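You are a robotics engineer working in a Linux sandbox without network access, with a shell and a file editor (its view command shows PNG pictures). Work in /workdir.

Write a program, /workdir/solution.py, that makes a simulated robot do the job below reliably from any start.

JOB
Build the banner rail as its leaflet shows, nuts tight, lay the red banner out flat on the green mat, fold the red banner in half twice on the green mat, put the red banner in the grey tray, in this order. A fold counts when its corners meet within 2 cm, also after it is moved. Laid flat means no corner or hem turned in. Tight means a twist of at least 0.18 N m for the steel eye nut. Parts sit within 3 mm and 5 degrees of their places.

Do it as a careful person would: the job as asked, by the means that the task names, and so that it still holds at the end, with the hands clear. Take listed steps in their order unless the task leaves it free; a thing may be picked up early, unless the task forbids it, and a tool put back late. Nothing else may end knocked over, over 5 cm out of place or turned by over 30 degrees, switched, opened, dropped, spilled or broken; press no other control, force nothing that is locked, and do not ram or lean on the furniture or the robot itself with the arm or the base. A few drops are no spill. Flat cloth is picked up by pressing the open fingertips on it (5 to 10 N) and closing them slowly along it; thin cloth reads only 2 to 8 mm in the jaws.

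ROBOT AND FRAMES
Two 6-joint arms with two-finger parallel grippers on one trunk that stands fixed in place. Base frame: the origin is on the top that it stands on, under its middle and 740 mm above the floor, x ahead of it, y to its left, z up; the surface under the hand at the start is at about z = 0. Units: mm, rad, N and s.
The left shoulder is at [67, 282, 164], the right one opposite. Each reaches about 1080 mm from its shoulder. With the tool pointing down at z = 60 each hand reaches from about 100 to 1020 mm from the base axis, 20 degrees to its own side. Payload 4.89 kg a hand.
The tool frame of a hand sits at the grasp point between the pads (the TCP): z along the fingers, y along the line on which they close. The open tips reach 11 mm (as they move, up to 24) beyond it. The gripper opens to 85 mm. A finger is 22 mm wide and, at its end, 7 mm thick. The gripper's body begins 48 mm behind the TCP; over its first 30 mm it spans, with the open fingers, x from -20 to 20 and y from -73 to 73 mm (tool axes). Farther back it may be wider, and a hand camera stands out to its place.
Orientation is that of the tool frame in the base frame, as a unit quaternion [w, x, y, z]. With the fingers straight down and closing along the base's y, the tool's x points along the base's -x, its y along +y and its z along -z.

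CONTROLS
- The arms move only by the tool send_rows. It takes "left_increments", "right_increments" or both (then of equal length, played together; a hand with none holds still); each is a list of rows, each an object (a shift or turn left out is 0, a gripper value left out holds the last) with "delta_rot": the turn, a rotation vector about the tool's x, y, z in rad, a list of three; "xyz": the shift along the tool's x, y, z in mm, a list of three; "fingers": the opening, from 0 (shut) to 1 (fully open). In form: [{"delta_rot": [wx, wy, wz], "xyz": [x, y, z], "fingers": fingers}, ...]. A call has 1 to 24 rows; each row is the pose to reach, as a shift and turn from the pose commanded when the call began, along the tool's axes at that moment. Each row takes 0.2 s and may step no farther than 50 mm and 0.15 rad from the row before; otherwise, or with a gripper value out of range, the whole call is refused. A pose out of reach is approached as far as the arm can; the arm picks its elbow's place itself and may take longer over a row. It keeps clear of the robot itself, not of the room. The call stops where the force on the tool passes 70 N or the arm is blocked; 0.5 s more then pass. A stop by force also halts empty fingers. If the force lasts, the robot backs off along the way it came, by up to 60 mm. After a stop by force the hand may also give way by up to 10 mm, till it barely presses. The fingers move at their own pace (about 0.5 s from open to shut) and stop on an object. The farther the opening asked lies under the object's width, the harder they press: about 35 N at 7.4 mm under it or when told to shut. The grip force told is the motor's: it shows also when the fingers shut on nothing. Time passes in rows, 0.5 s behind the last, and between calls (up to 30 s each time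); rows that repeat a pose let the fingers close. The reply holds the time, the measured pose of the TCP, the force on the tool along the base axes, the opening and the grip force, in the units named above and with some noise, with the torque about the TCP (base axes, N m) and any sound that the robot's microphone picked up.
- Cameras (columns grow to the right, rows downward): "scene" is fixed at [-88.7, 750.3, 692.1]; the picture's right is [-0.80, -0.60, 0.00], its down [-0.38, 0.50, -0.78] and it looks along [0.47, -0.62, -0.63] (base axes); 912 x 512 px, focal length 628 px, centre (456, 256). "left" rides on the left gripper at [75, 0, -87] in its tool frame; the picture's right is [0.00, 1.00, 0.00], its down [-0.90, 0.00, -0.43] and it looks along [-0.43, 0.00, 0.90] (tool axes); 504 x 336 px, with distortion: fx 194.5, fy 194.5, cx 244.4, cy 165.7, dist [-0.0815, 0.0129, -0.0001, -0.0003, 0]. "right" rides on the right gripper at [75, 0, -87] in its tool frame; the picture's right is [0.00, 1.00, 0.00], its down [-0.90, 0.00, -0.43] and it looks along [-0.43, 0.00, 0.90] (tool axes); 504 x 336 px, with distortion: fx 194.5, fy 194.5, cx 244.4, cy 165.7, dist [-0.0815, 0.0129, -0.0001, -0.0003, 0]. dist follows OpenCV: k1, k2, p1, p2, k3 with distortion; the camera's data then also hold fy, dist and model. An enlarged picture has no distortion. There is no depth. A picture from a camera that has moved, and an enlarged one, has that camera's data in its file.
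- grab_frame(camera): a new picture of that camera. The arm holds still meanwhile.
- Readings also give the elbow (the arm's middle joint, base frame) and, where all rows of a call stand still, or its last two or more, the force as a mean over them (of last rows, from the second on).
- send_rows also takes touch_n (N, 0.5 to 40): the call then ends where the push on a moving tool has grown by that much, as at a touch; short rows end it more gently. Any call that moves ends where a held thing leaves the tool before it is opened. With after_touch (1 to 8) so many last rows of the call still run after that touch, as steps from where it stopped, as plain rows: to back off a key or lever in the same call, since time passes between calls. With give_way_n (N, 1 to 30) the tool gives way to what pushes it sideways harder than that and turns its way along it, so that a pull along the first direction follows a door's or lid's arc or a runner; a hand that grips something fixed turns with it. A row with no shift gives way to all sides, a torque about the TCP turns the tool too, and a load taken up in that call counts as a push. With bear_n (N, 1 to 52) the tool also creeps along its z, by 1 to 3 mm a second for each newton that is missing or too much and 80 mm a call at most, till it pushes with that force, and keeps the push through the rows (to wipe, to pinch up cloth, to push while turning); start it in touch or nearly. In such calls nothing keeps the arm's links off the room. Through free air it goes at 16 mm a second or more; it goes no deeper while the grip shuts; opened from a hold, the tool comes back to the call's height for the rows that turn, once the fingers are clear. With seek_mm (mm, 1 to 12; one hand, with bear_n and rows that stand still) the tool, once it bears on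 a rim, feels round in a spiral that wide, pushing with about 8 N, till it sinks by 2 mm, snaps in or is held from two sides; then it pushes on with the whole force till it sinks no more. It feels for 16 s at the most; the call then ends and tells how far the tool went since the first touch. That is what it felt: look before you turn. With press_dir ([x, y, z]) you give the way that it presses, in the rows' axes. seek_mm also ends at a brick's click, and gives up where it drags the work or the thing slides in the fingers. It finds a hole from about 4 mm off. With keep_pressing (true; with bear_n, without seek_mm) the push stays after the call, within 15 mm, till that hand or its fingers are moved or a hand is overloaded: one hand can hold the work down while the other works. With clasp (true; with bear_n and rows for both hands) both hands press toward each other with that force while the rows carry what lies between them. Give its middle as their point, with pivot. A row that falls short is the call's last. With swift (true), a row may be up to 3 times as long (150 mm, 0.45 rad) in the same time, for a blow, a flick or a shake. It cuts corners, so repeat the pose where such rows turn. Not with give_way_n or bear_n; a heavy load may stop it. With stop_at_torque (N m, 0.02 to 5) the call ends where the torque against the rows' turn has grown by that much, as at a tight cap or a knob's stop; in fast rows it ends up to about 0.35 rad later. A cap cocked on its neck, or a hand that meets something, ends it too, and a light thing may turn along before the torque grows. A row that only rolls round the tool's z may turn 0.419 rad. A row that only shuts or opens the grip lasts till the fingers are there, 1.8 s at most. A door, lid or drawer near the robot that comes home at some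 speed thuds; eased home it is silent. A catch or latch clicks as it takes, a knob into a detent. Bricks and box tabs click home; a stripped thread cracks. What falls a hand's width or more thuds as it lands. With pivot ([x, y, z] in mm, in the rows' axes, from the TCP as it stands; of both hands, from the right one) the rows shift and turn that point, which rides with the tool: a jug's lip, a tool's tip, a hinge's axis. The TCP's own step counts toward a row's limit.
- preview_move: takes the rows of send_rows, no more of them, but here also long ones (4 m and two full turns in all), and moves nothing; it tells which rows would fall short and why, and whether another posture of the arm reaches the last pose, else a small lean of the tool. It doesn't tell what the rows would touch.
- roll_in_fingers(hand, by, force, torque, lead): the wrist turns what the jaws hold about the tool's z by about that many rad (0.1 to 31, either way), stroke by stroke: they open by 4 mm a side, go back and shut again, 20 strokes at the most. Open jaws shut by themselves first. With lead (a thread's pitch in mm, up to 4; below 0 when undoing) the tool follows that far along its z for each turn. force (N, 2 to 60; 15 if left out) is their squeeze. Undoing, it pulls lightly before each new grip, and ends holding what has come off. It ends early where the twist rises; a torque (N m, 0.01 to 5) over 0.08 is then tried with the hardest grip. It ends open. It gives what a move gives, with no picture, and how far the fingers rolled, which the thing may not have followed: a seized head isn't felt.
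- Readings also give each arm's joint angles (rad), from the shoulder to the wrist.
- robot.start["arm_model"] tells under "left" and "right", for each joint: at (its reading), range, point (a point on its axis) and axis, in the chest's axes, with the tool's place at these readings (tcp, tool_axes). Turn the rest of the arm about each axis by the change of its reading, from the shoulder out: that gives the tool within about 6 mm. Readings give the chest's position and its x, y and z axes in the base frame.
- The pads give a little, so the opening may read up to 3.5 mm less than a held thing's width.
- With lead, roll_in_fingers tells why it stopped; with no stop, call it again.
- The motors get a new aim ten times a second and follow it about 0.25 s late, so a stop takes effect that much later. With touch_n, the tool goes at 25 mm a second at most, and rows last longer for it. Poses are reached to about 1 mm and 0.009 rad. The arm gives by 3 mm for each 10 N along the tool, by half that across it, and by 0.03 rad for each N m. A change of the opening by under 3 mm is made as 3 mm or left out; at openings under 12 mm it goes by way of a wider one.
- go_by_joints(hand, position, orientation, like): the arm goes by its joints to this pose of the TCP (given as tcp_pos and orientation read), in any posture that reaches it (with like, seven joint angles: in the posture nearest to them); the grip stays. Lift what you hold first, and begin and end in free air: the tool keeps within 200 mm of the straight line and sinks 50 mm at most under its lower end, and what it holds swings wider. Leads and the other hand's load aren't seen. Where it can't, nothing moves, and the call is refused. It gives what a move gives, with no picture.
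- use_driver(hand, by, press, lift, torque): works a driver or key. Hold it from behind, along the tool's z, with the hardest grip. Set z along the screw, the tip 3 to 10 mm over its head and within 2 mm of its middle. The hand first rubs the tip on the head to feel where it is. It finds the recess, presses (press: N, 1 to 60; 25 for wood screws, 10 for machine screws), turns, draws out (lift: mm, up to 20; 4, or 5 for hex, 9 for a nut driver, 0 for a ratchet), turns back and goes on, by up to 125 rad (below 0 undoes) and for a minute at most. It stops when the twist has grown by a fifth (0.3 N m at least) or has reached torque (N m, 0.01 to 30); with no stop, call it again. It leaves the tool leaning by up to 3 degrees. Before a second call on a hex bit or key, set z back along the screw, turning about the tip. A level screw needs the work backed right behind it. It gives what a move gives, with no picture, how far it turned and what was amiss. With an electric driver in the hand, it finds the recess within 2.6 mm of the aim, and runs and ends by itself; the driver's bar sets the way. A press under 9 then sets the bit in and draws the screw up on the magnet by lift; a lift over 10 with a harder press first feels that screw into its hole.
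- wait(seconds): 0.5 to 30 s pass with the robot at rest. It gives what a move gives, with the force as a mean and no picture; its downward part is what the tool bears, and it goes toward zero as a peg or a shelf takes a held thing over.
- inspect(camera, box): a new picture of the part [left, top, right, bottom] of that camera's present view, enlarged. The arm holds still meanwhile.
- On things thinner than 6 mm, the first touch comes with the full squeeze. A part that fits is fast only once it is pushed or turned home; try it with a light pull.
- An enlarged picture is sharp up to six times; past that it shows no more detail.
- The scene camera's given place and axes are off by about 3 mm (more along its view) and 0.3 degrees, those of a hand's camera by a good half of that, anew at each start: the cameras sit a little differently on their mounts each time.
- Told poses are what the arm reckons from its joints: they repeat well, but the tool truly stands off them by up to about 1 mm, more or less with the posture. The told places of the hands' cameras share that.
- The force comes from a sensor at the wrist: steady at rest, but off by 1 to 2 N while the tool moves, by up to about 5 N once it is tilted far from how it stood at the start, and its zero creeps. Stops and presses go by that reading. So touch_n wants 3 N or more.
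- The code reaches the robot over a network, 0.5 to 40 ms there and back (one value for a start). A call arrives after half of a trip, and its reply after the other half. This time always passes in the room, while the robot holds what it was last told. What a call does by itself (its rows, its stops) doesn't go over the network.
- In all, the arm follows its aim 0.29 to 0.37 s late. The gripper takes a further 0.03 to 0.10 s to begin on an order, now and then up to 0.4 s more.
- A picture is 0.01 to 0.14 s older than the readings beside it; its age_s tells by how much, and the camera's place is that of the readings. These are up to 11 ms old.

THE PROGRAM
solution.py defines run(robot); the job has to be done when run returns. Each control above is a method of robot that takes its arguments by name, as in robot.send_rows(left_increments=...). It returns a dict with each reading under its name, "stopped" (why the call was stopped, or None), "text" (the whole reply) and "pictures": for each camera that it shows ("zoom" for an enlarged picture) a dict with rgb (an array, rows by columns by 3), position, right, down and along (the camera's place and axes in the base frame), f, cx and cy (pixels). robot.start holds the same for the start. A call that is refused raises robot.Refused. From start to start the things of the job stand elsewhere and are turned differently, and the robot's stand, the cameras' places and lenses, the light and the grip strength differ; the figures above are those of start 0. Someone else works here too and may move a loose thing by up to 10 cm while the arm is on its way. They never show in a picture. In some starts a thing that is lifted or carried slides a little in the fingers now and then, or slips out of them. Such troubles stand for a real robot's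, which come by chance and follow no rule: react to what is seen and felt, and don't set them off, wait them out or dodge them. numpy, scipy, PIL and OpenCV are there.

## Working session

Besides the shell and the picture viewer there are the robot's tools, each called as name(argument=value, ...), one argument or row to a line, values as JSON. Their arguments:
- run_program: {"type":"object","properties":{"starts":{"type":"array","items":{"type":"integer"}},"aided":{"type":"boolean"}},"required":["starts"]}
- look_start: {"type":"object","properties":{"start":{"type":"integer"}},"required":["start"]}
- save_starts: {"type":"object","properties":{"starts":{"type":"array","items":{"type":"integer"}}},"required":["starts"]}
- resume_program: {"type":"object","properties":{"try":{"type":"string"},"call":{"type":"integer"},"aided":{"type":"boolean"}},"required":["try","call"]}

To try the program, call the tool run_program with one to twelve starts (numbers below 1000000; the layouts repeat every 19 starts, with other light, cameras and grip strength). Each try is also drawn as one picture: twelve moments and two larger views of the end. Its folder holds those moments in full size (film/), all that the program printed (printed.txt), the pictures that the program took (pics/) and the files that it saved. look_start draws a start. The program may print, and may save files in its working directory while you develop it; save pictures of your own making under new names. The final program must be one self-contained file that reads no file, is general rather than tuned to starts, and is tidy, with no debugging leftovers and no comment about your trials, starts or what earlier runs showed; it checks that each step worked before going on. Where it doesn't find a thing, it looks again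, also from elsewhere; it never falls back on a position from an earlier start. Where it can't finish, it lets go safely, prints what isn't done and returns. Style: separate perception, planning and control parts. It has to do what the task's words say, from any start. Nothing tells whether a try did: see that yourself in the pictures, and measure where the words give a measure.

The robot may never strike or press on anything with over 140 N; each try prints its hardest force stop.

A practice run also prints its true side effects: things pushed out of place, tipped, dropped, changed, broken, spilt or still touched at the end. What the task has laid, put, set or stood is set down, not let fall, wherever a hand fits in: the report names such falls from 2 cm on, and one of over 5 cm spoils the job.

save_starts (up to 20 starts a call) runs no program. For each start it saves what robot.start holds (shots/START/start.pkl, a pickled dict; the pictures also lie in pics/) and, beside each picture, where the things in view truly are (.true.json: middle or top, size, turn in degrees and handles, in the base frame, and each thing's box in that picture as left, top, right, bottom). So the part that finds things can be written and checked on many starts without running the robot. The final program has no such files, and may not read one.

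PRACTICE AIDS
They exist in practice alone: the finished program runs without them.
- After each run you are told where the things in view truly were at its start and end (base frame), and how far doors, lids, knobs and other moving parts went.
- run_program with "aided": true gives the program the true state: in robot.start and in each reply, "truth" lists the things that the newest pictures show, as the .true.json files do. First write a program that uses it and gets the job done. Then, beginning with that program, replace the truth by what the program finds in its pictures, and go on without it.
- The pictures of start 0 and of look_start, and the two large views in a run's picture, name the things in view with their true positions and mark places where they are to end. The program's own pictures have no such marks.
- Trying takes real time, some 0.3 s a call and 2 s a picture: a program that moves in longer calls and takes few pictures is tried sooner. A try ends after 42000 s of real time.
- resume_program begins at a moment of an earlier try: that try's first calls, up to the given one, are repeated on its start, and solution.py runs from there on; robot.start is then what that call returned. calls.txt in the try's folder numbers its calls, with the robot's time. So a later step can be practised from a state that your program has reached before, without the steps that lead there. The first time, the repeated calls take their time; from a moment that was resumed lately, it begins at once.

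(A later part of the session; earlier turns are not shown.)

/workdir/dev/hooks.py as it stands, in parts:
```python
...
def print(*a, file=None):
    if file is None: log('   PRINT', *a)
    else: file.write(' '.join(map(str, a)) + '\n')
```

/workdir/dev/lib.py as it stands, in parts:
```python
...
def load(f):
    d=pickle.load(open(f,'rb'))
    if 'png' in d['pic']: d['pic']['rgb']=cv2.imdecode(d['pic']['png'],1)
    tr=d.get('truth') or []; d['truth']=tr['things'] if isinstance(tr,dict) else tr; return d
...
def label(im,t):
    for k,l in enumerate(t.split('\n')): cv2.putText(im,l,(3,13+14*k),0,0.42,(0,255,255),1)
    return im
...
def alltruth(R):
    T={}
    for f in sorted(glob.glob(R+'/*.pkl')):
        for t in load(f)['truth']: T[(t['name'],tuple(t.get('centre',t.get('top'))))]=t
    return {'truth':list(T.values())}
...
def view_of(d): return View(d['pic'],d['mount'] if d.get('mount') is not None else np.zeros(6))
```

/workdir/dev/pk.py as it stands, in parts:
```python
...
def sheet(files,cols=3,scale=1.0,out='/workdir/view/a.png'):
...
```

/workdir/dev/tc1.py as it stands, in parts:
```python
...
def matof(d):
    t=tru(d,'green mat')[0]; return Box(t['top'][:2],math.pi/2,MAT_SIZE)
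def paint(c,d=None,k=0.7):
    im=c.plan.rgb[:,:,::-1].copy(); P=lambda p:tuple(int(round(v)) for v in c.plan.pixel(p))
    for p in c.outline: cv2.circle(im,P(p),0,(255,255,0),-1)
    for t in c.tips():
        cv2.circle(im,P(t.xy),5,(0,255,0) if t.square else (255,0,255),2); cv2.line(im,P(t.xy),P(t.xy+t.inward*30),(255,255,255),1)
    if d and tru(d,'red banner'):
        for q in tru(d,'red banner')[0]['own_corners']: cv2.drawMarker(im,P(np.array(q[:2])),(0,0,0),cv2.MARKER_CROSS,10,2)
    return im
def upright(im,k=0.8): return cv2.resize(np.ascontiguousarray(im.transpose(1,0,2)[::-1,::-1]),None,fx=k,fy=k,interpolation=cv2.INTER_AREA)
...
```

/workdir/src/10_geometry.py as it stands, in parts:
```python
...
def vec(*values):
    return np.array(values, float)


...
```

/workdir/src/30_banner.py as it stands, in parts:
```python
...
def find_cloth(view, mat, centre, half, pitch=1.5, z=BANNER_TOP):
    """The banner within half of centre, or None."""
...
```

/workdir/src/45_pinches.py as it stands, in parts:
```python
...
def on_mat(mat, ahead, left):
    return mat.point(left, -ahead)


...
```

```bash
cd /workdir; cat dev/hooks.py dev/f1.py dev/lib.py dev/mock.py dev/sv.py dev/tc1.py dev/sc.py; sed -n 1,140p src/60_rail.py
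```

```text
import pickle, time, sys, traceback
T0 = time.time(); PICN = [0]; TRUTH = {}
def log(*a):
    with open('log.txt', 'a') as f: print(*a, file=f)
def _who(skip=()):
    f = sys._getframe(2); names = []
    while f and len(names) < 2:
        n = f.f_code.co_name
        if n not in ('call', 'roll', 'play', 'follow', 'move', 'shift', 'travel', 'enlarge', 'spot', 'area', 'whole', 'reach', '<lambda>', '<listcomp>', '<genexpr>', '<dictcomp>', '_call', '_w') : names.append(n)
        f = f.f_back
    return '<'.join(names)
def f1(v): return '(' + ','.join('%.1f' % x for x in v) + ')'
LIMIT = [520]
_call0 = Arms.call; CALLN = [0]
def _call(self, control, **k):
    CALLN[0] += 1
    if self.state['time_s'] > LIMIT[0]: raise SystemError('dev time limit')
    try: r = _call0(self, control, **k)
    except Exception as e:
        log(CALLN[0], 'REFUSED', _who(), control, str(e)[:200]); raise
    tr = r.get('truth') or []
    tr = tr['things'] if isinstance(tr, dict) else tr
    TRUTH['now'] = tr
    if control in ('grab_frame', 'inspect'):
        pic = dict(r['pictures']['zoom' if control == 'inspect' else k['camera']]); PICN[0] += 1
        pic['png'] = cv2.imencode('.png', np.asarray(pic.pop('rgb')))[1]
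        name = '%03d_%s' % (PICN[0], _who().split('<')[0])
        pickle.dump({'pic': pic, 'truth': tr, 'hand': k['camera'], 'mount': TRUTH.get('mount', {}).get(k['camera']), 'state': {a: b for a, b in self.state.items() if a not in ('pictures', 'truth', 'text', 'arm_model')}}, open(name + '.pkl', 'wb'))
        log(CALLN[0], '  pic', name)
    elif control == 'preview_move':
        if not r['text'].startswith('every'): log(CALLN[0], '  no', _who(), r['text'][:110].replace('\n', ' '))
    else:
        hs = [h for h in HANDS if h + '_increments' in k or k.get('hand') == h] or HANDS
        opt = ' '.join('%s=%.2g' % (a, b) for a, b in k.items() if isinstance(b, (int, float)) and a != 'swift')
        for key in r:
            if 'sound' in key and r[key]: log('   SOUND', r[key])
        s = (r['stopped'] or ''); s = s.split('): ')[-1][:45] if s else ''
        log(CALLN[0], r['time_s'], _who(), opt, *['%s%s F%s T%.2f j%.2f w%.1f' % (h[0], f1(r[h + '_tcp_pos']), f1(r.get(h + '_mean force', r[h + '_ft_force'])), r[h + '_ft_torque'][2], r[h + '_joint angles'][-1], r[h + '_width']) for h in hs], ('STOP ' + s) if s else '')
    return r
Arms.call = _call
_eyes0 = Eyes.__init__
def _eyes(self, arms):
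    _eyes0(self, arms); TRUTH['mount'] = self.mount
Eyes.__init__ = _eyes
def show(x):
    if isinstance(x, Sighting): return '[%s %s %.0f s%.2f]' % (x.kind, f1(x.xy), math.degrees(x.angle), x.score)
    if isinstance(x, Box): return '[box %s %.1f %s]' % (f1(x.xy), math.degrees(x.angle), f1(x.size))
    if isinstance(x, Grasp): return '[grasp %s %s o%.0f yaw%.2f lean%.2f>%.2f]' % (x.part.kind, x.hand, x.hold.offset, x.yaw, x.lean, x.towards)
    if isinstance(x, np.ndarray): return f1(x.ravel()[:12])
    if isinstance(x, (list, tuple)): return '(' + ' '.join(show(y) for y in x) + ')'
    if isinstance(x, float): return '%.2f' % x
    return str(x)[:150]
def trace(owner, *names):
    for name in names:
        def make(fn, name):
            def _w(*a, **k):
                r = fn(*a, **k); log('   =', name, show(r)); return r
            return _w
        if owner is None: globals()[name] = make(globals()[name], name)
        else: setattr(owner, name, make(getattr(owner, name), name))
def truths(*keys):
    log('   truth', *['%s%s/%s/%s' % (t['name'].split()[-1], f1(t.get('centre', t.get('top'))), t.get('yaw'), t.get('tilt')) for t in TRUTH.get('now', []) if any(k in t['name'] for k in keys)])
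def guarded(go):
    def run(robot):
        try: go(robot)
        except Exception: log(traceback.format_exc())
        log('real', time.time() - T0)
    return run

def print(*a, file=None):
    if file is None: log('   PRINT', *a)
    else: file.write(' '.join(map(str, a)) + '\n')
def banner():
    for t in TRUTH.get('now', []):
        if t['name']=='red banner': return t
def corners(): return np.array(banner()['own_corners'],float)
def logc(tag):
    t=banner()
    if t: log('   C',tag,*[f1(c).replace('.0','') for c in t['own_corners']],'open',t['lies_open'],'top',t['top_z'])
def after(owner,name,fn):
    f0=getattr(owner,name)
    def _w(*a,**k):
        r=f0(*a,**k); fn(a,r); return r
    setattr(owner,name,_w)
def before(owner,name,fn):
    f0=getattr(owner,name)
    def _w(*a,**k):
        fn(a); return f0(*a,**k)
    setattr(owner,name,_w)
def showp(p): return '[%s %s in%.0f yaw%.2f]'%(p.hand[0],f1(p.spot),math.degrees(heading(p.inward)),p.yaw)
after(Fingers,'survey',lambda a,r:(logc('survey'),log('   = STEP survey area %.2f'%(r.area/BANNER_SIZE.prod()))))
after(Sheet,'__init__',lambda a,r:log('   = sheet sides',f1(a[0].sides),'gaps',f1(a[0].gaps),'dents',f1(a[0].dents)))
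before(Fingers,'pinch',lambda a:log('   = pinch',*map(showp,a[1])))
after(Fingers,'pinch',lambda a,r:logc('pinched %s'%r))
before(Fingers,'unpinch',lambda a:logc('laid'))
after(Spreader,'tauten',lambda a,r:(logc('taut %.0f'%r),a[0].arms.call('grab_frame',camera='scene')))
before(Spreader,'by_diagonal',lambda a:log('   = DIAG'))
after(Spreader,'by_hem',lambda a,r:r and log('   = HEM'))
def to_tray(arms,eyes,scene,fingers,sheet,variant):
    arms.travel({'right':(vec(400,-520,330),tool(0))},200); eyes.area('right',vec(400,-540),vec(200,200))
    t=[t for t in TRUTH['now'] if 'tray' in t['name']][0]; log('   tray',t)
    tray=Box(t.get('centre',t.get('top'))[:2],math.radians(t['yaw']+90),(314,214))
    fl,nl,nr,fr=sheet.corners
    if variant==0: edge=(fl+fr)/2; inw=unit(nl+nr-fl-fr); way=-tray.basis[1]; depth=135; end=tray.xy+way*62
    else: edge=(nl+fl)/2; inw=unit(fr+nr-fl-nl); way=tray.basis[0]; depth=215; end=tray.xy+way*112
    yaw=heading(-inw)
    p=Pinch('right',edge+inw*22,across(inw),yaw,56,0.0); p.axes=tool(yaw)
    fingers.pinch([p],sheet.cloth,14)
    ch=wrap(heading(way)-yaw)
    land=end-way*(depth+5)
    A=lambda xy,z,k=1:{'right':aloft('right',at_height(xy,z),yaw+ch*k)}
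    arms.follow([A(p.spot+inw*depth*0.3,depth*0.6,0),A(p.spot+inw*depth*0.6,depth+70,0)],step=30); logc('hang'); arms.call('grab_frame',camera='scene')
    arms.follow([A(land,depth+70)],step=35); logc('over')
    arms.follow([A(land,depth+5),A(land+way*20,depth-25),A(land+way*depth*0.6,depth*0.45),A(end,20)],step=25)
    fingers.unpinch([p]); logc('intray')
    arms.travel({'right':aloft('right',at_height(tray.xy,280),0)},200); eyes.area('right',tray.xy,vec(170,170)); logc('END')
def go(robot):
    arms=Arms(robot); eyes=Eyes(arms); scene=Scene(); bench=Bench(arms,eyes,scene)
    variant=int(abs(robot.start['right_tcp_pos'][0])*10)%2; log('variant',variant)
    for shift in (0,):
        arms.travel({'left':(vec(400,400,330),tool(0)),'right':OVERVIEW},330)
    view=eyes.whole('right'); scene.mat=mat=find_mat([view]); scene.leaflet=arms.leaflet=find_leaflet(view,mat)
    scene.rail=Box(on_mat(mat,0,335),0,RAIL_SIZE)
    fingers=Fingers(arms,eyes,scene); folder=Folder(arms,eyes,scene,fingers)
    sheet=Spreader(arms,eyes,scene,fingers).spread(); log('   = FLAT')
    folder.first_fold(sheet); sheet=Sheet(fingers.survey(),mat); log('   = FOLD1')
    folder.second_fold(sheet); sheet=Sheet(fingers.survey(),mat); log('   = FOLD2')
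    to_tray(arms,eyes,scene,fingers,sheet,variant); log('DONE')
LIMIT[0]=200
run=guarded(go)
import glob,pickle,sys,os,time,json
src=''.join(open(f).read() for f in sorted(glob.glob('/workdir/src/*.py')))
exec(compile(src,'src','exec'),globals())
def load(f):
    d=pickle.load(open(f,'rb'))
    if 'png' in d['pic']: d['pic']['rgb']=cv2.imdecode(d['pic']['png'],1)
    tr=d.get('truth') or []; d['truth']=tr['things'] if isinstance(tr,dict) else tr; return d
def tru(d,name): return [t for t in d['truth'] if name in t['name']]
def draw(view,edges,im=None,col=(0,255,0)):
    im=cv2.resize(view.rgb[:,:,::-1],None,fx=2,fy=2,interpolation=cv2.INTER_CUBIC) if im is None else im
    for p in view.project(edges[:,:3]): cv2.circle(im,tuple(int(round(v*2+0.5)) for v in p),1,col,-1)
    return im
def crop(view,im,P,half,size=260):
    c=view.project(P)*2; w=half*view.scale(P)*2
    return cv2.warpAffine(im,np.array([[size/2/w,0,size/2-c[0]*size/2/w],[0,size/2/w,size/2-c[1]*size/2/w]]),(size,size))
def label(im,t):
    for k,l in enumerate(t.split('\n')): cv2.putText(im,l,(3,13+14*k),0,0.42,(0,255,255),1)
    return im
def sheet(ims,cols,out='/workdir/view/a.png'):
    H=max(i.shape[0] for i in ims); W=max(i.shape[1] for i in ims)
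    ims=[np.pad(i,((0,H-i.shape[0]),(0,W-i.shape[1]),(0,0))) for i in ims]
    while len(ims)%cols: ims.append(ims[0]*0)
    cv2.imwrite(out,np.vstack([np.hstack(ims[i:i+cols]) for i in range(0,len(ims),cols)]))
np.set_printoptions(precision=2,suppress=True,linewidth=160)
def alltruth(R):
    T={}
    for f in sorted(glob.glob(R+'/*.pkl')):
        for t in load(f)['truth']: T[(t['name'],tuple(t.get('centre',t.get('top'))))]=t
    return {'truth':list(T.values())}
def rail_of(d): return np.array([t for t in d['truth'] if t['name']=='banner rail'][0]['centre'])
def view_of(d): return View(d['pic'],d['mount'] if d.get('mount') is not None else np.zeros(6))
"""Kinematic stand-in: catches typos, reach and hand-distance problems. usage: mock.py MX MY"""
import sys,os,pickle,numpy as np,cv2,math
from scipy.spatial.transform import Rotation as Ro
os.makedirs('/tmp/mock',exist_ok=True); os.chdir('/tmp/mock'); os.system('rm -f /tmp/mock/*')
G={}; exec(compile(open('/workdir/solution.py').read(),'sol','exec'),G)
M=np.array([float(sys.argv[1]),float(sys.argv[2])])
def rect(x0,x1,y0,y1): return [(x1,y1),(x0,y1),(x0,y0),(x1,y0)]
STATES=[[(130,0),(130,70),(-40,130),(-60,60),(-150,0),(-30,-30),(-10,40)],[(20,220),(-60,100),(-30,-230),(30,-230),(70,100)],
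 [(140,255),(-110,100),(-110,-80),(140,-250)],[(140,255),(-110,215),(-135,-170),(140,-175)],rect(-130,140,-175,255),rect(-135,135,-45,170),rect(-55,80,-77,138)]
class Rob:
    Refused=ValueError
    def __init__(s):
        s.start=pickle.load(open('/workdir/shots/0/start.pkl','rb')); s.t=0; s.k=int(sys.argv[3]) if len(sys.argv)>3 else 0; s.lift=False
        s.P={h:np.array(s.start[h+'_tcp_pos']) for h in('left','right')}; s.R={h:np.diag([-1.,1,-1]) for h in s.P}; s.W={h:85. for h in s.P}; s.n=0
    def reply(s,**k):
        r={'time_s':round(s.t,1),'stopped':None,'text':'every row','truth':[{'name':'grey tray','top':[424.0,-590.0,4.0],'yaw':-95.0}]}
        for h in s.P:
            x,y,z,w=Ro.from_matrix(s.R[h]).as_quat()
            r.update({h+'_tcp_pos':list(s.P[h]),h+'_orientation':[w,x,y,z],h+'_ft_force':[0,0,0],h+'_ft_torque':[0,0,0],h+'_width':s.W[h],h+'_joint angles':[0]*7})
        r.update(k); return r
    def send_rows(s,left_increments=None,right_increments=None,**o):
        s.n+=1; rows={h:r for h,r in(('left',left_increments),('right',right_increments)) if r}; P0=dict(s.P); R0=dict(s.R); warn={}
        for i in range(len(next(iter(rows.values())))):
            for h in rows:
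                r=rows[h][i]; p=P0[h]+R0[h]@np.array(r['xyz']); R=R0[h]@Ro.from_rotvec(r['delta_rot']).as_matrix(); m=3 if o.get('swift') else 1
                a=Ro.from_matrix(s.R[h].T@R).as_rotvec()
                if np.linalg.norm(p-s.P[h])>50*m+.01 or (np.linalg.norm(a)>.15*m+1e-6 and np.abs(a[:2]).max()>1e-4): raise ValueError('step too long')
                s.P[h],s.R[h]=p,R
                if 'fingers' in r:
                    w=max(r['fingers']*85,2.4 if 'bear_n' in o or s.W[h]==2.4 else 0)
                    if s.W[h]==2.4 and w>2.4 and h=='right': s.k=min(s.k+1,len(STATES)-1)
                    if s.k==0 and s.W['right']==2.4 and p[2]>400: s.k=1
                    s.W[h]=w
                g=G['reach_margin'](h,p,R)
                if g<0: warn[h+' reach']=min(warn.get(h+' reach',0),round(g))
                g=G['wrist_roll'](h,p,R)
                if abs(g)>3: warn[h+' roll']=round(g,2)
            pts={h:s.P[h]+np.vstack([G['HAND_CORNERS'],[[0,0,24],[0,0,-180],[0,0,-242]]])@s.R[h].T for h in s.P}
            d=np.linalg.norm(pts['left'][:,None]-pts['right'][None],axis=2).min()
            if d<110: warn['near']=min(warn.get('near',999),round(d))
            s.t+=.2
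        if 'bear_n' in o:
            for h in rows: s.P[h]=s.P[h]+s.R[h][:,2]*(3+24*-s.R[h][2,2]-s.P[h][2])/s.R[h][2,2]
        if warn: G['log']('   WARN',warn)
        s.t+=.5; return s.reply()
    def preview_move(s,**k): return {'text':'every row'}
    def wait(s,seconds): s.t+=seconds; return s.reply()
    def pic(s,cam,box=None):
        if cam=='scene': cam='right'
        R=s.R[cam]; ax=R@np.array([[0,1,0],[-.903,0,-.43],[-.43,0,.903]]).T; eye=s.P[cam]+R@np.array([75,0,-87.]); f,cx,cy=194.5,244.4,165.7
        if box:
            z=min(504/(box[2]-box[0]),336/(box[3]-box[1])); f*=z; cx=(cx-(box[0]+box[2])/2)*z+252; cy=(cy-(box[1]+box[3])/2)*z+168
        tex=np.full((1600,1200,3),(150,118,96),np.uint8); T=lambda q:np.round(np.array(q)+(200,900)).astype(np.int32)
        cv2.fillPoly(tex,[T(M+rect(-170,170,-280,280))],(50,125,95))
        c,sn=math.cos(-.09),math.sin(-.09); rot=np.array([[c,sn],[-sn,c]])
        cv2.fillPoly(tex,[T(np.array(rect(-161,161,-111,111))@rot+(424,-590))],(170,172,178))
        cv2.fillPoly(tex,[T(M+STATES[s.k])],(150,35,50))
        u,v=np.meshgrid(np.arange(504)+.5,np.arange(336)+.5); d=np.stack([(u-cx)/f,(v-cy)/f,u*0+1],-1)@ax.T
        q=(eye+d*((4-eye[2])/np.minimum(d[...,2:],-1e-3))).astype(np.float32)
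        return dict(rgb=cv2.remap(tex,q[...,0]+200,q[...,1]+900,1,borderMode=cv2.BORDER_REPLICATE),position=eye,right=ax[:,0],down=ax[:,1],along=ax[:,2],f=f,cx=cx,cy=cy)
    def grab_frame(s,camera): return s.reply(pictures={camera:s.pic(camera)})
    def inspect(s,camera,box): return s.reply(pictures={'zoom':s.pic(camera,box)})
G['LIMIT'][0]=900
G['run'](Rob())
"""sv.py RUN starts... : one row of survey top views a start"""
exec(open('/workdir/dev/tc1.py').read().split("if __name__")[0])
run=sys.argv[1]; K=float(os.environ.get('K',0.5)); C=int(os.environ.get('C',8)); rows=[]
for s in sys.argv[2:]:
    R='/workdir/runs/%s_start%s'%(run,s); A=alltruth(R); mat=matof(A); ims=[]
    for f in sorted(glob.glob(R+'/*survey.pkl')):
        d=load(f)
        if d['pic']['f']<200: continue
        c=find_cloth(view_of(d),mat,mat.xy,vec(230,330))
        if c: ims.append(label(upright(paint(c,d),K),s+' '+f.split('/')[-1][:3]+' %.2f'%(c.area/BANNER_SIZE.prod())))
    ims=ims[-C:]; rows+=ims+[ims[0]*0]*(C-len(ims))
sheet(rows,C)
exec(open('/workdir/dev/lib.py').read())
def matof(d):
    t=tru(d,'green mat')[0]; return Box(t['top'][:2],math.pi/2,MAT_SIZE)
def paint(c,d=None,k=0.7):
    im=c.plan.rgb[:,:,::-1].copy(); P=lambda p:tuple(int(round(v)) for v in c.plan.pixel(p))
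    for p in c.outline: cv2.circle(im,P(p),0,(255,255,0),-1)
    for t in c.tips():
        cv2.circle(im,P(t.xy),5,(0,255,0) if t.square else (255,0,255),2); cv2.line(im,P(t.xy),P(t.xy+t.inward*30),(255,255,255),1)
    if d and tru(d,'red banner'):
        for q in tru(d,'red banner')[0]['own_corners']: cv2.drawMarker(im,P(np.array(q[:2])),(0,0,0),cv2.MARKER_CROSS,10,2)
    return im
def upright(im,k=0.8): return cv2.resize(np.ascontiguousarray(im.transpose(1,0,2)[::-1,::-1]),None,fx=k,fy=k,interpolation=cv2.INTER_AREA)
if __name__=='__main__':
    ims=[]
    for f in sys.argv[2:]:
        d=load(f); mat=matof(d); t0=time.time(); c=find_cloth(view_of(d),mat,mat.xy,vec(200,340))
        if c: ims.append(label(upright(paint(c,d)),f.split('/')[-2][:3]+f.split('start')[1][:-4]+' %.2f %s'%(c.area/BANNER_SIZE.prod(),'cut' if c.cut_off else '')))
    print(time.time()-t0); sheet(ims,int(sys.argv[1]))
import sys,glob,re
for R in sorted(glob.glob('/workdir/runs/%s_start*'%sys.argv[1]),key=lambda r:int(r.split('start')[1])):
    try: L=open(R+'/log.txt').read().splitlines()
    except Exception: continue
    out=[];t='0';n='0'
    for l in L:
        m=re.match(r'(\d+) ([\d.]+) ',l)
        if m: n,t=m.groups()
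        if l.startswith('   = STEP survey'): out.append('#%s@%s:%s'%(n,t.split('.')[0],l.split()[-1]))
        elif re.match(r'   = [A-Z]{3}',l): out.append(l[5:])
        elif 'PRINT' in l: out.append('{%s:%s}'%(n,l.split('PRINT ')[1].replace('trying again: ','').replace('the ','')[:32]))
        elif 'STOP' in l and 'touch' not in l: out.append('STOP'+n)
        elif l.startswith(('DONE','real')): out.append(l[:9])
        elif re.match(r'[\w.]*(Error|Failed|Mishap|Refused)\b',l): out.append('!!'+n+' '+l[:110])
    print(R.split('start')[1],' '.join(out))

# ======================================================================================
# Control: handling the parts of the kit
# ======================================================================================

LEFT_PARK = (at_height(ARM_BASE["left"] + 480 * direction(2.25), 350), tool(2.25))
RIGHT_STANDBY = (vec(380, -330, 300), tool(0))
OVERVIEW = (vec(345, 0, 440), tool(0))
# Poses from which the table is searched, each with the areas (middle, half size) enlarged from there.
SEARCHES = (
    ((vec(450, 170, 360), tool(0)), ((380, 350, 105, 210), (560, 350, 105, 210), (430, -30, 160, 200))),
    ((vec(230, 170, 360), tool(math.pi, -0.15)), ((210, 350, 105, 210), (30, 300, 105, 200), (140, -30, 160, 200))),
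    ((vec(330, 260, 300), tool(math.pi / 2, -0.15)), ((160, 400, 180, 130), (480, 400, 180, 130), (330, 200, 250, 100))),
    ((vec(400, -300, 360), tool(0)), ((380, -300, 170, 250), (380, -600, 170, 150))),
)


class Bench:
    """Finds, takes and sets down the parts of the kit, and keeps the idle arm out of the way."""

    def __init__(self, arms, eyes, scene):
        self.arms, self.eyes, self.scene = arms, eyes, scene
        self.held = None

    def clear_for(self, hand):
        idle = other(hand)
        pose = LEFT_PARK if idle == "left" else RIGHT_STANDBY
        if norm(self.arms.position(idle) - pose[0]) > 30:
            self.arms.travel({idle: pose}, 200)

    def reach(self, hand, position, axes, clearance=140.0, **options):
        self.arms.travel({hand: (position, axes)}, clearance, **options)

    def overview(self):
        for shift in (vec(0, 0, 0), vec(40, -120, 30), vec(-40, 60, 30)):
            self.arms.travel({"left": LEFT_PARK, "right": (OVERVIEW[0] + shift, OVERVIEW[1])},
                             340 if self.scene.mat is None else 200)
            view = self.eyes.whole("right")
            mat = find_mat([view])
            if mat:
                self.scene.overview, self.scene.mat = view, mat
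                self.scene.leaflet = self.arms.leaflet = find_leaflet(view, mat)
                return
        raise Failed("the green mat was not found")

    def search(self, enough, strip_is_loose=False):
        """Looks over the table, pose by pose, until enough() holds."""
        scene, views = self.scene, []
        self.clear_for("right")
        scene.parts = []
        for pose, areas in SEARCHES:
            self.arms.travel({"right": pose}, 200)
            new = [(self.eyes.area("right", vec(x, y), vec(dx, dy)), vec(x, y), vec(dx, dy)) for x, y, dx, dy in areas]
            views += [view for view, _, _ in new]
            if strip_is_loose:
                scene.rail = find_bar(views, RAIL_TOP, RAIL_SIZE, True) or scene.rail
                strip = find_bar(views, STRIP_THICKNESS, STRIP_SIZE, False)
                scene.strip = strip and Sighting(strip.xy, strip.angle, 1.0, "strip", scene.floor_at(strip.xy))
            covered = [Box(box.xy, box.angle, box.size + 14) for box in scene.covered()]
            for view, centre, half in new:
                for xy in find_specks(view, centre, half + 25, covered, scene.posts):
                    if all(norm(xy - part.xy) > 25 for part in scene.parts):
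                        part = fit_part(self.eyes.spot("right", at_height(xy, 10), 40), xy, scene.floor_at(xy))
                        if part and scene.rail_is_clear_of(part):
                            scene.note(part)
            if len(views) > 3 * strip_is_loose and enough():
                return True
        return False

    def calibrate(self):
        """Measures how the right camera sits on its hand, by turning it over the mat's grid."""
        for _ in range(2):
            spot, pictures = at_height(self.scene.free_spot((60, 60)).xy, MAT_TOP), []
            for roll, height, aside in ((-2.3, 80, 0), (-0.75, 45, 0), (0.8, 80, 0), (2.35, 45, 0), (2.35, 170, 60)):
                yaw = arm_heading("right", spot) + roll
                self.reach("right", spot + at_height(direction(yaw) * aside, height), tool(yaw), 0 if pictures else 200)
                pictures.append(self.eyes.spot("right", spot, 30).picture)
            mount, disagreement = calibrate_mount(pictures, spot)
            if disagreement < 0.8:
                self.eyes.mount["right"] = mount
                return
            self.overview()

    def look_down(self, point, radius):
        """A picture from close above with the right hand, which leans where it cannot stand upright."""
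        self.clear_for("right")
        yaw = heading(point[:2] - ARM_BASE["right"])
        for yaw, pitch in ((0.0, 0.0), (yaw, -0.3), (yaw, -0.6)):
            axes = tool(yaw, pitch)
            position = point + at_height(direction(yaw) * 20, 0) - 75 * axes[:, 2]
            if reach_margin("right", position, axes) > 5 and norm(position[:2] - ARM_BASE["left"]) > 190:
                break
        self.reach("right", position, axes, 120)
        return self.eyes.spot("right", point, radius)

    def choose_grasp(self, part):
        for grasp in grasp_options(part, self.scene)[:60]:
            route = self.arms.route(grasp.hand, (grasp.hover, grasp.axes), 140.0)
            self.clear_for(grasp.hand)
            if self.arms.can_follow(grasp.hand, route[1:] + [(grasp.position, grasp.axes)]):
                return grasp
        self.scene.forget(part.xy)
        raise Mishap(f"no hand reaches the {part.kind}")

    def check_from_hover(self, grasp):
        """The part as seen from above the grasp."""
        part = grasp.part
        view = self.eyes.spot(grasp.hand, at_height(part.xy, part.floor + 10), 38)
        if part.kind == "strip":
            seen = fit_outline(view, strip_sides(part.floor), part.xy, 6, part.angle + vec(-0.03, 0, 0.03))
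            aside = abs((seen.xy - part.xy) @ across(direction(part.angle)))
            seen = part if seen.score > 0.3 and aside < (1.5 if grasp.is_plain() else 6) else None
        else:
            self.scene.forget(part.xy)
            seen = fit_part(view, part.xy, part.floor)
            if seen:
                self.scene.note(seen)
        if seen is None:
            self.scene.parts = []
            raise Mishap(f"the {part.kind} is no longer where it was seen")
        return seen

    def take(self, part):
        """Grips and lifts a part; returns the grasp."""
        for _ in range(3):
            grasp = self.choose_grasp(part)
            self.reach(grasp.hand, grasp.hover, grasp.axes, opening=grasp.hold.opening)
            seen = self.check_from_hover(grasp)
            if seen.kind == part.kind and norm(seen.xy - part.xy) < 10 and (
                    part.kind == "flat spacer" or abs(math.sin(seen.angle - part.angle)) < 0.35):
                return self.grip(grasp.renewed(seen))
            part = seen
        raise Mishap(f"the {part.kind} looks different at each look")

    def grip(self, grasp):
        arms, hand = self.arms, grasp.hand
        arms.move(hand, grasp.position - 36 * grasp.axes[:, 2], grasp.axes)
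        arms.move(hand, grasp.position, grasp.axes, touch_n=8)
        if norm(arms.position(hand) - grasp.position) < 3:
            arms.move(hand, opening=0)
```

```bash
cd /workdir; python dev/sc.py 022; K=0.52 python dev/sv.py 022 0 1 2 3 4 5
```

```text
0 #5@3:0.24 DIAG {14:fingers did not get banner} #16@17:0.25 DIAG {25:fingers did not get banner} #27@31:0.27 DIAG STOP50 #53@75:0.56 HEM #67@97:0.78 HEM #81@120:0.80 HEM #94@141:0.83 HEM #108@164:0.80 HEM #123@189:0.80 !!131 SystemError: dev time limit real 2830
1 #5@3:0.23 DIAG #35@49:0.42 {44:fingers did not get banner} #47@66:0.41 DIAG STOP54 {58:trailing corner was not caught} #60@87:0.30 DIAG {69:fingers did not get banner} #72@104:0.32 DIAG {81:fingers did not get banner} #84@121:0.31 DIAG {93:fingers did not get banner} #95@135:0.31 DIAG STOP101 {104:fingers did not get banner} #106@149:0.34 DIAG #130@188:0.51 DIAG !!138 SystemError: dev time limit real 2669
2 #5@3:0.21 DIAG #28@41:0.68 HEM #43@64:0.98 FLAT #54@92:0.53 FOLD1 #65@120:0.28 FOLD2 DONE real 2167
3 #5@4:0.26 DIAG {14:fingers did not get banner} #16@18:0.27 DIAG {25:fingers did not get banner} #27@31:0.27 DIAG #50@68:0.40 HEM #66@91:0.55 HEM #79@113:0.56 HEM #92@133:0.57 HEM #108@157:0.59 HEM #122@179:0.61 HEM !!136 SystemError: dev time limit real 2965
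4 #5@3:0.33 DIAG {14:fingers did not get banner} #16@17:0.36 STOP22 HEM #37@47:0.60 DIAG #62@85:0.52 HEM #78@110:0.50 HEM #92@131:0.51 HEM #107@153:0.57 HEM #120@175:0.80 HEM !!138 SystemError: dev time limit real 3094
5 #5@3:0.22 DIAG {14:fingers did not get banner} #16@18:0.22 DIAG STOP22 {25:fingers did not get banner} #27@31:0.24 DIAG STOP49 #52@72:0.58 HEM #66@94:0.46 DIAG #90@135:0.62 HEM #105@160:0.85 HEM #119@182:0.94 !!131 SystemError: dev time limit real 3241
6 #5@4:0.24 DIAG {14:fingers did not get banner} #16@19:0.26 DIAG {25:fingers did not get banner} #27@33:0.27 DIAG {40:trailing corner was not caught} #42@57:0.33 DIAG #66@95:0.53 HEM #80@118:0.52 HEM #95@141:0.39 DIAG #118@177:0.57 HEM #132@199:0.54 !!134 SystemError: dev time limit real 2841
7 #5@4:0.23 DIAG {14:fingers did not get banner} #16@18:0.24 DIAG STOP37 {48:trailing corner was not caught} #50@62:0.42 DIAG #73@98:0.52 HEM #87@119:0.65 HEM #101@140:0.73 HEM #115@162:1.03 FLAT #126@186:0.53 FOLD1 !!134 SystemError: dev time limit real 3106
8 #5@3:0.24 DIAG {15:fingers did not get banner} #17@17:0.24 DIAG {27:fingers did not get banner} #29@31:0.25 DIAG #56@74:0.50 DIAG #81@116:0.56 {90:fingers did not get banner} #92@130:0.55 DIAG #114@166:0.55 HEM #130@191:0.41 !!137 SystemError: dev time limit real 2998
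9 #5@4:0.23 DIAG STOP28 #31@44:0.62 HEM #46@65:0.44 HEM #60@88:0.47 HEM #73@108:0.46 HEM #87@129:0.48 HEM #101@150:0.45 DIAG STOP107 {110:fingers did not get banner} #112@163:0.45 DIAG STOP118 {121:fingers did not get banner} #123@177:0.46 DIAG !!137 SystemError: dev time limit real 2861
10 #5@4:0.21 DIAG #28@43:0.59 HEM #42@65:0.88 HEM #56@88:0.95 HEM #70@112:0.89 HEM #84@134:0.86 HEM #98@156:0.89 HEM #112@177:0.85 HEM #125@198:0.88 !!128 SystemError: dev time limit real 2586
11 #5@3:0.21 DIAG {37:trailing corner was not caught} #39@49:0.43 DIAG #70@94:0.60 {79:fingers did not get banner} #82@110:0.60 HEM #100@136:0.77 HEM #113@156:0.84 HEM #129@179:0.89 HEM !!144 SystemError: dev time limit real 3372
```

View /workdir/view/a.png

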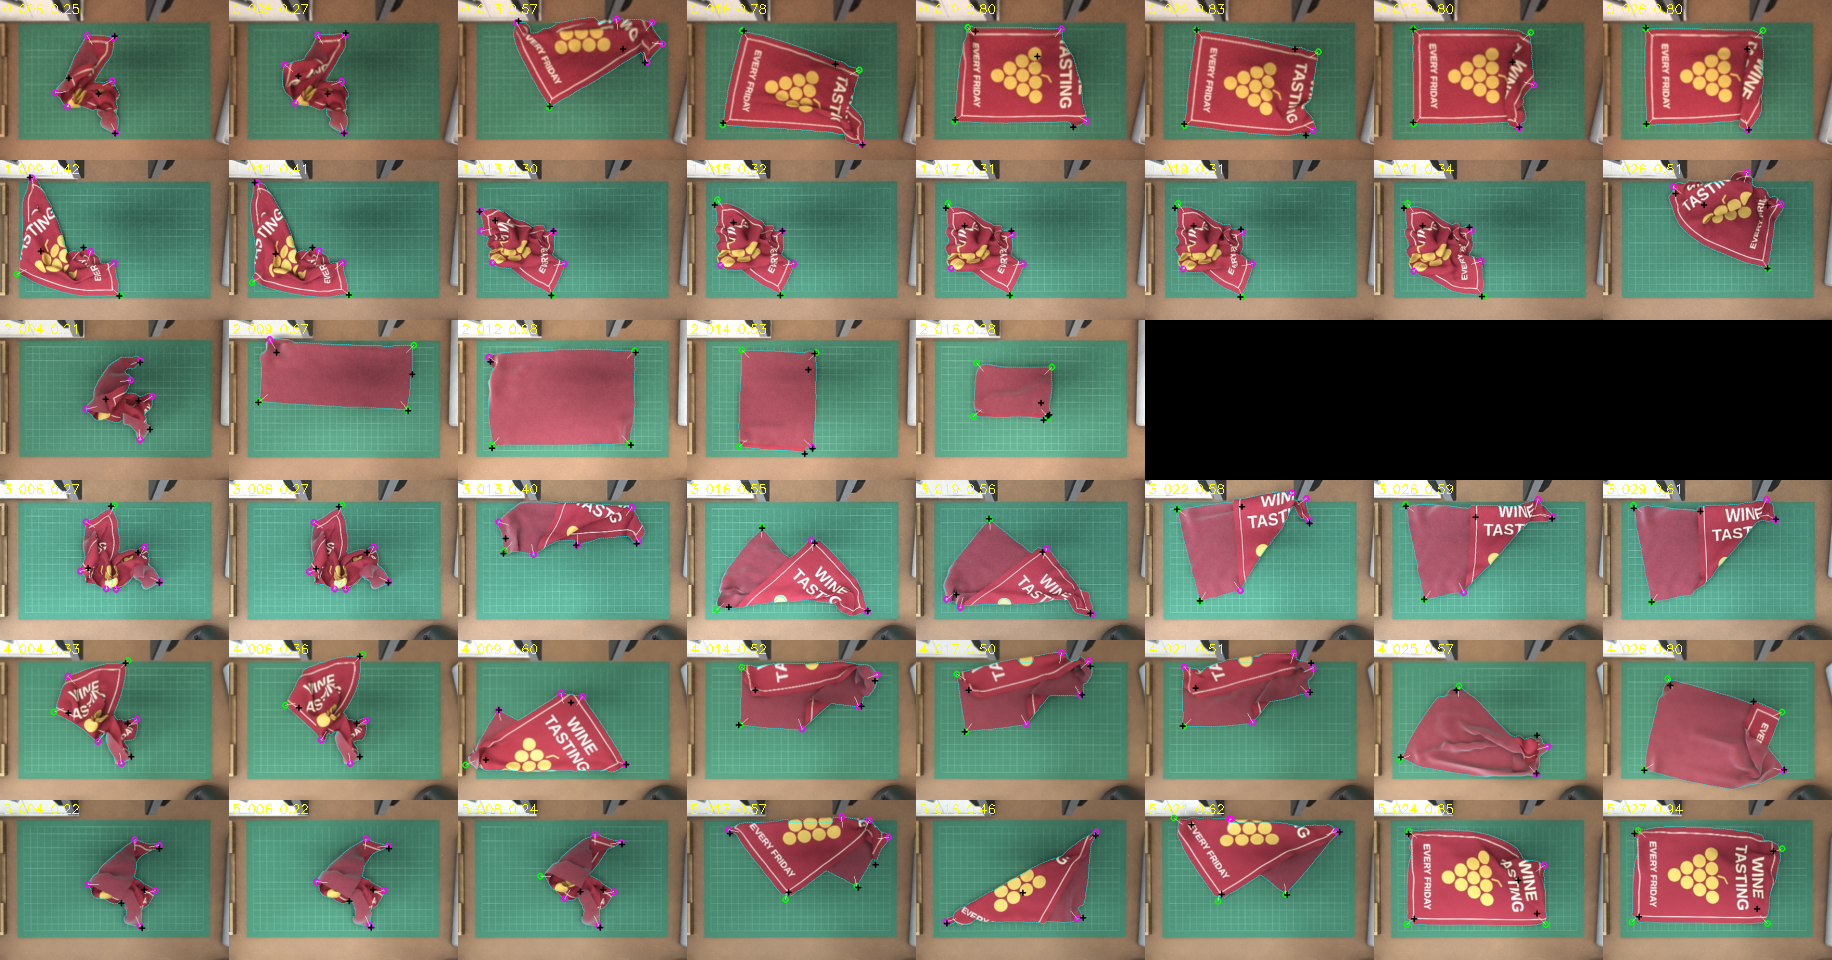

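```bash
cd /workdir; cat > dev/tr.py <<'E'
"""tr.py RUN pattern: top views of pictures"""
exec(open('/workdir/dev/tc1.py').read().split("if __name__")[0])
ims=[]
for R in sorted(glob.glob('/workdir/runs/%s_start*'%sys.argv[1]),key=lambda r:int(r.split('start')[1])):
    A=alltruth(R); mat=matof(A); last=-9
    for f in sorted(glob.glob(R+'/*%s.pkl'%sys.argv[2])):
        n=int(f.split('/')[-1][:3]); skip=n-last<=2; last=n
        if skip: continue
        d=load(f); c=find_cloth(view_of(d),mat,on_mat(mat,0,110),vec(120,220),1.0)
        if c: ims.append(label(upright(paint(c,d),0.85),R.split('start')[1]+' '+f.split('/')[-1][:3]))
print(len(ims)); sheet(ims[:30],5)
E
python dev/tr.py 022 take_trailing_corner
```

```text
21
```

View /workdir/view/a.png

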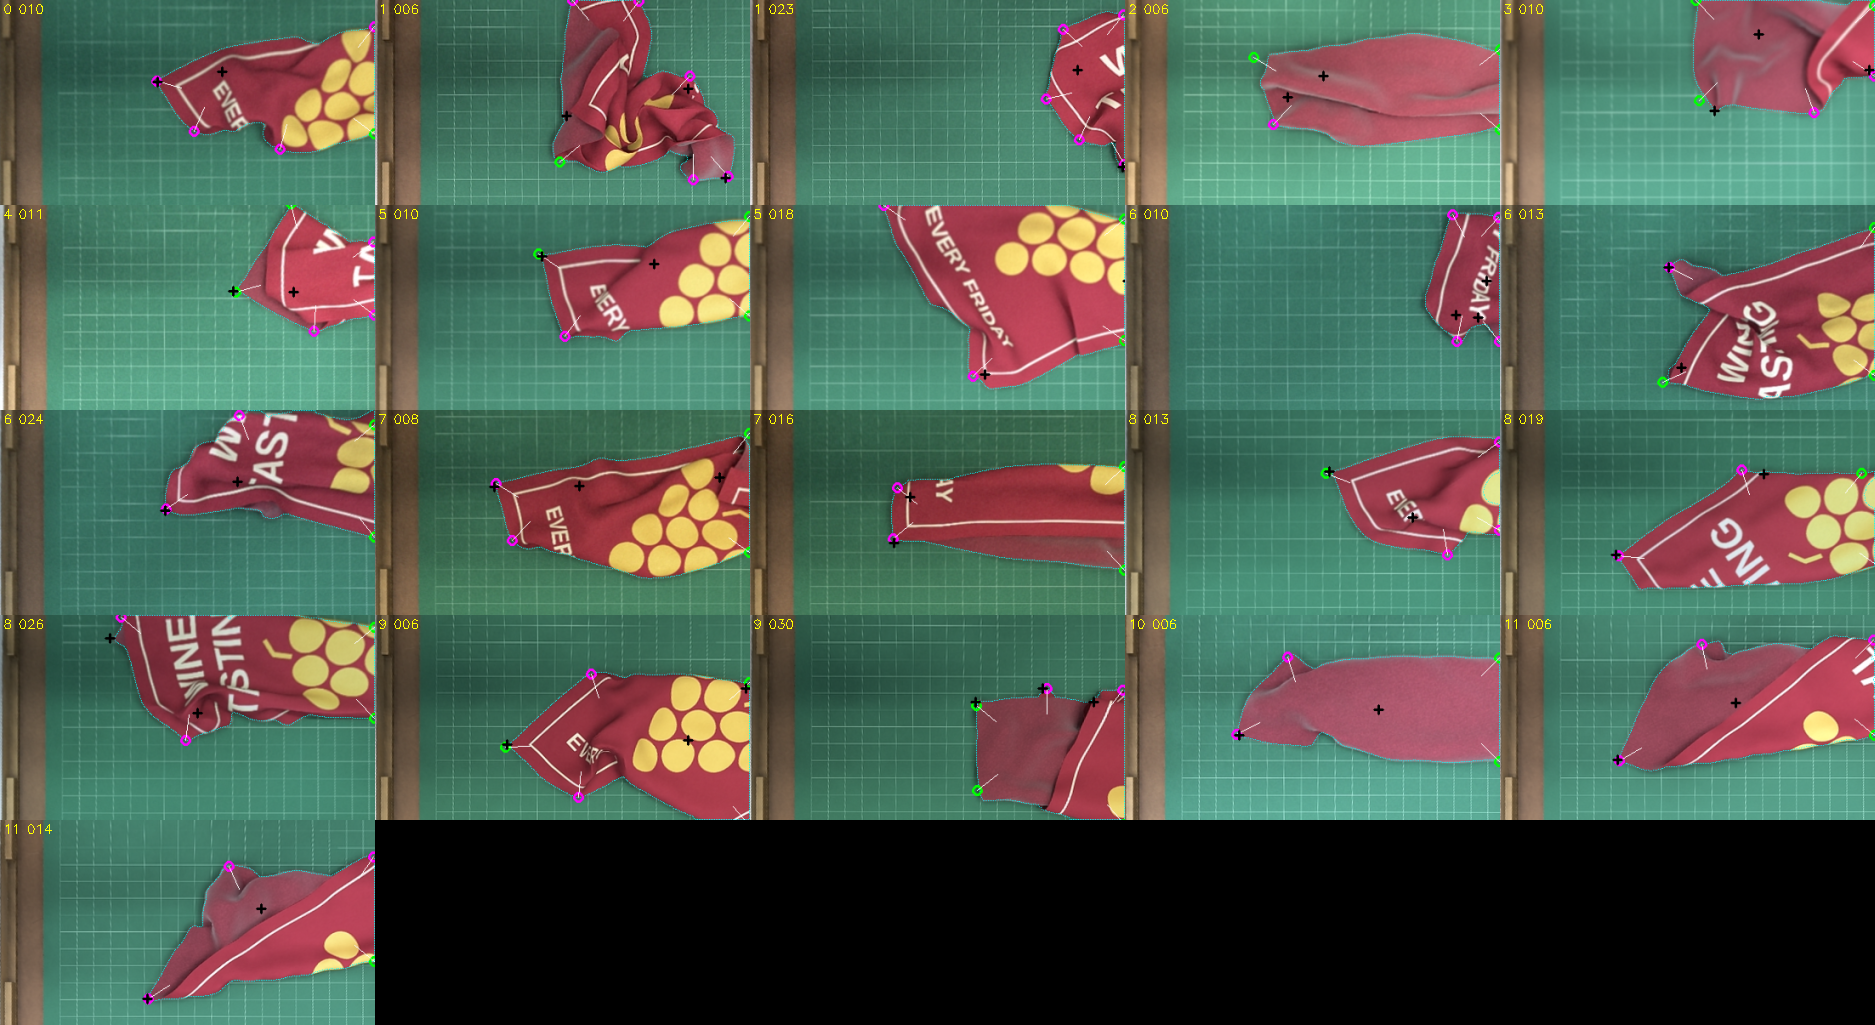

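```bash
cd /workdir; C=7 K=0.6 python dev/sv.py 022 7 10 11 6 9
```

```text
(no output)
```

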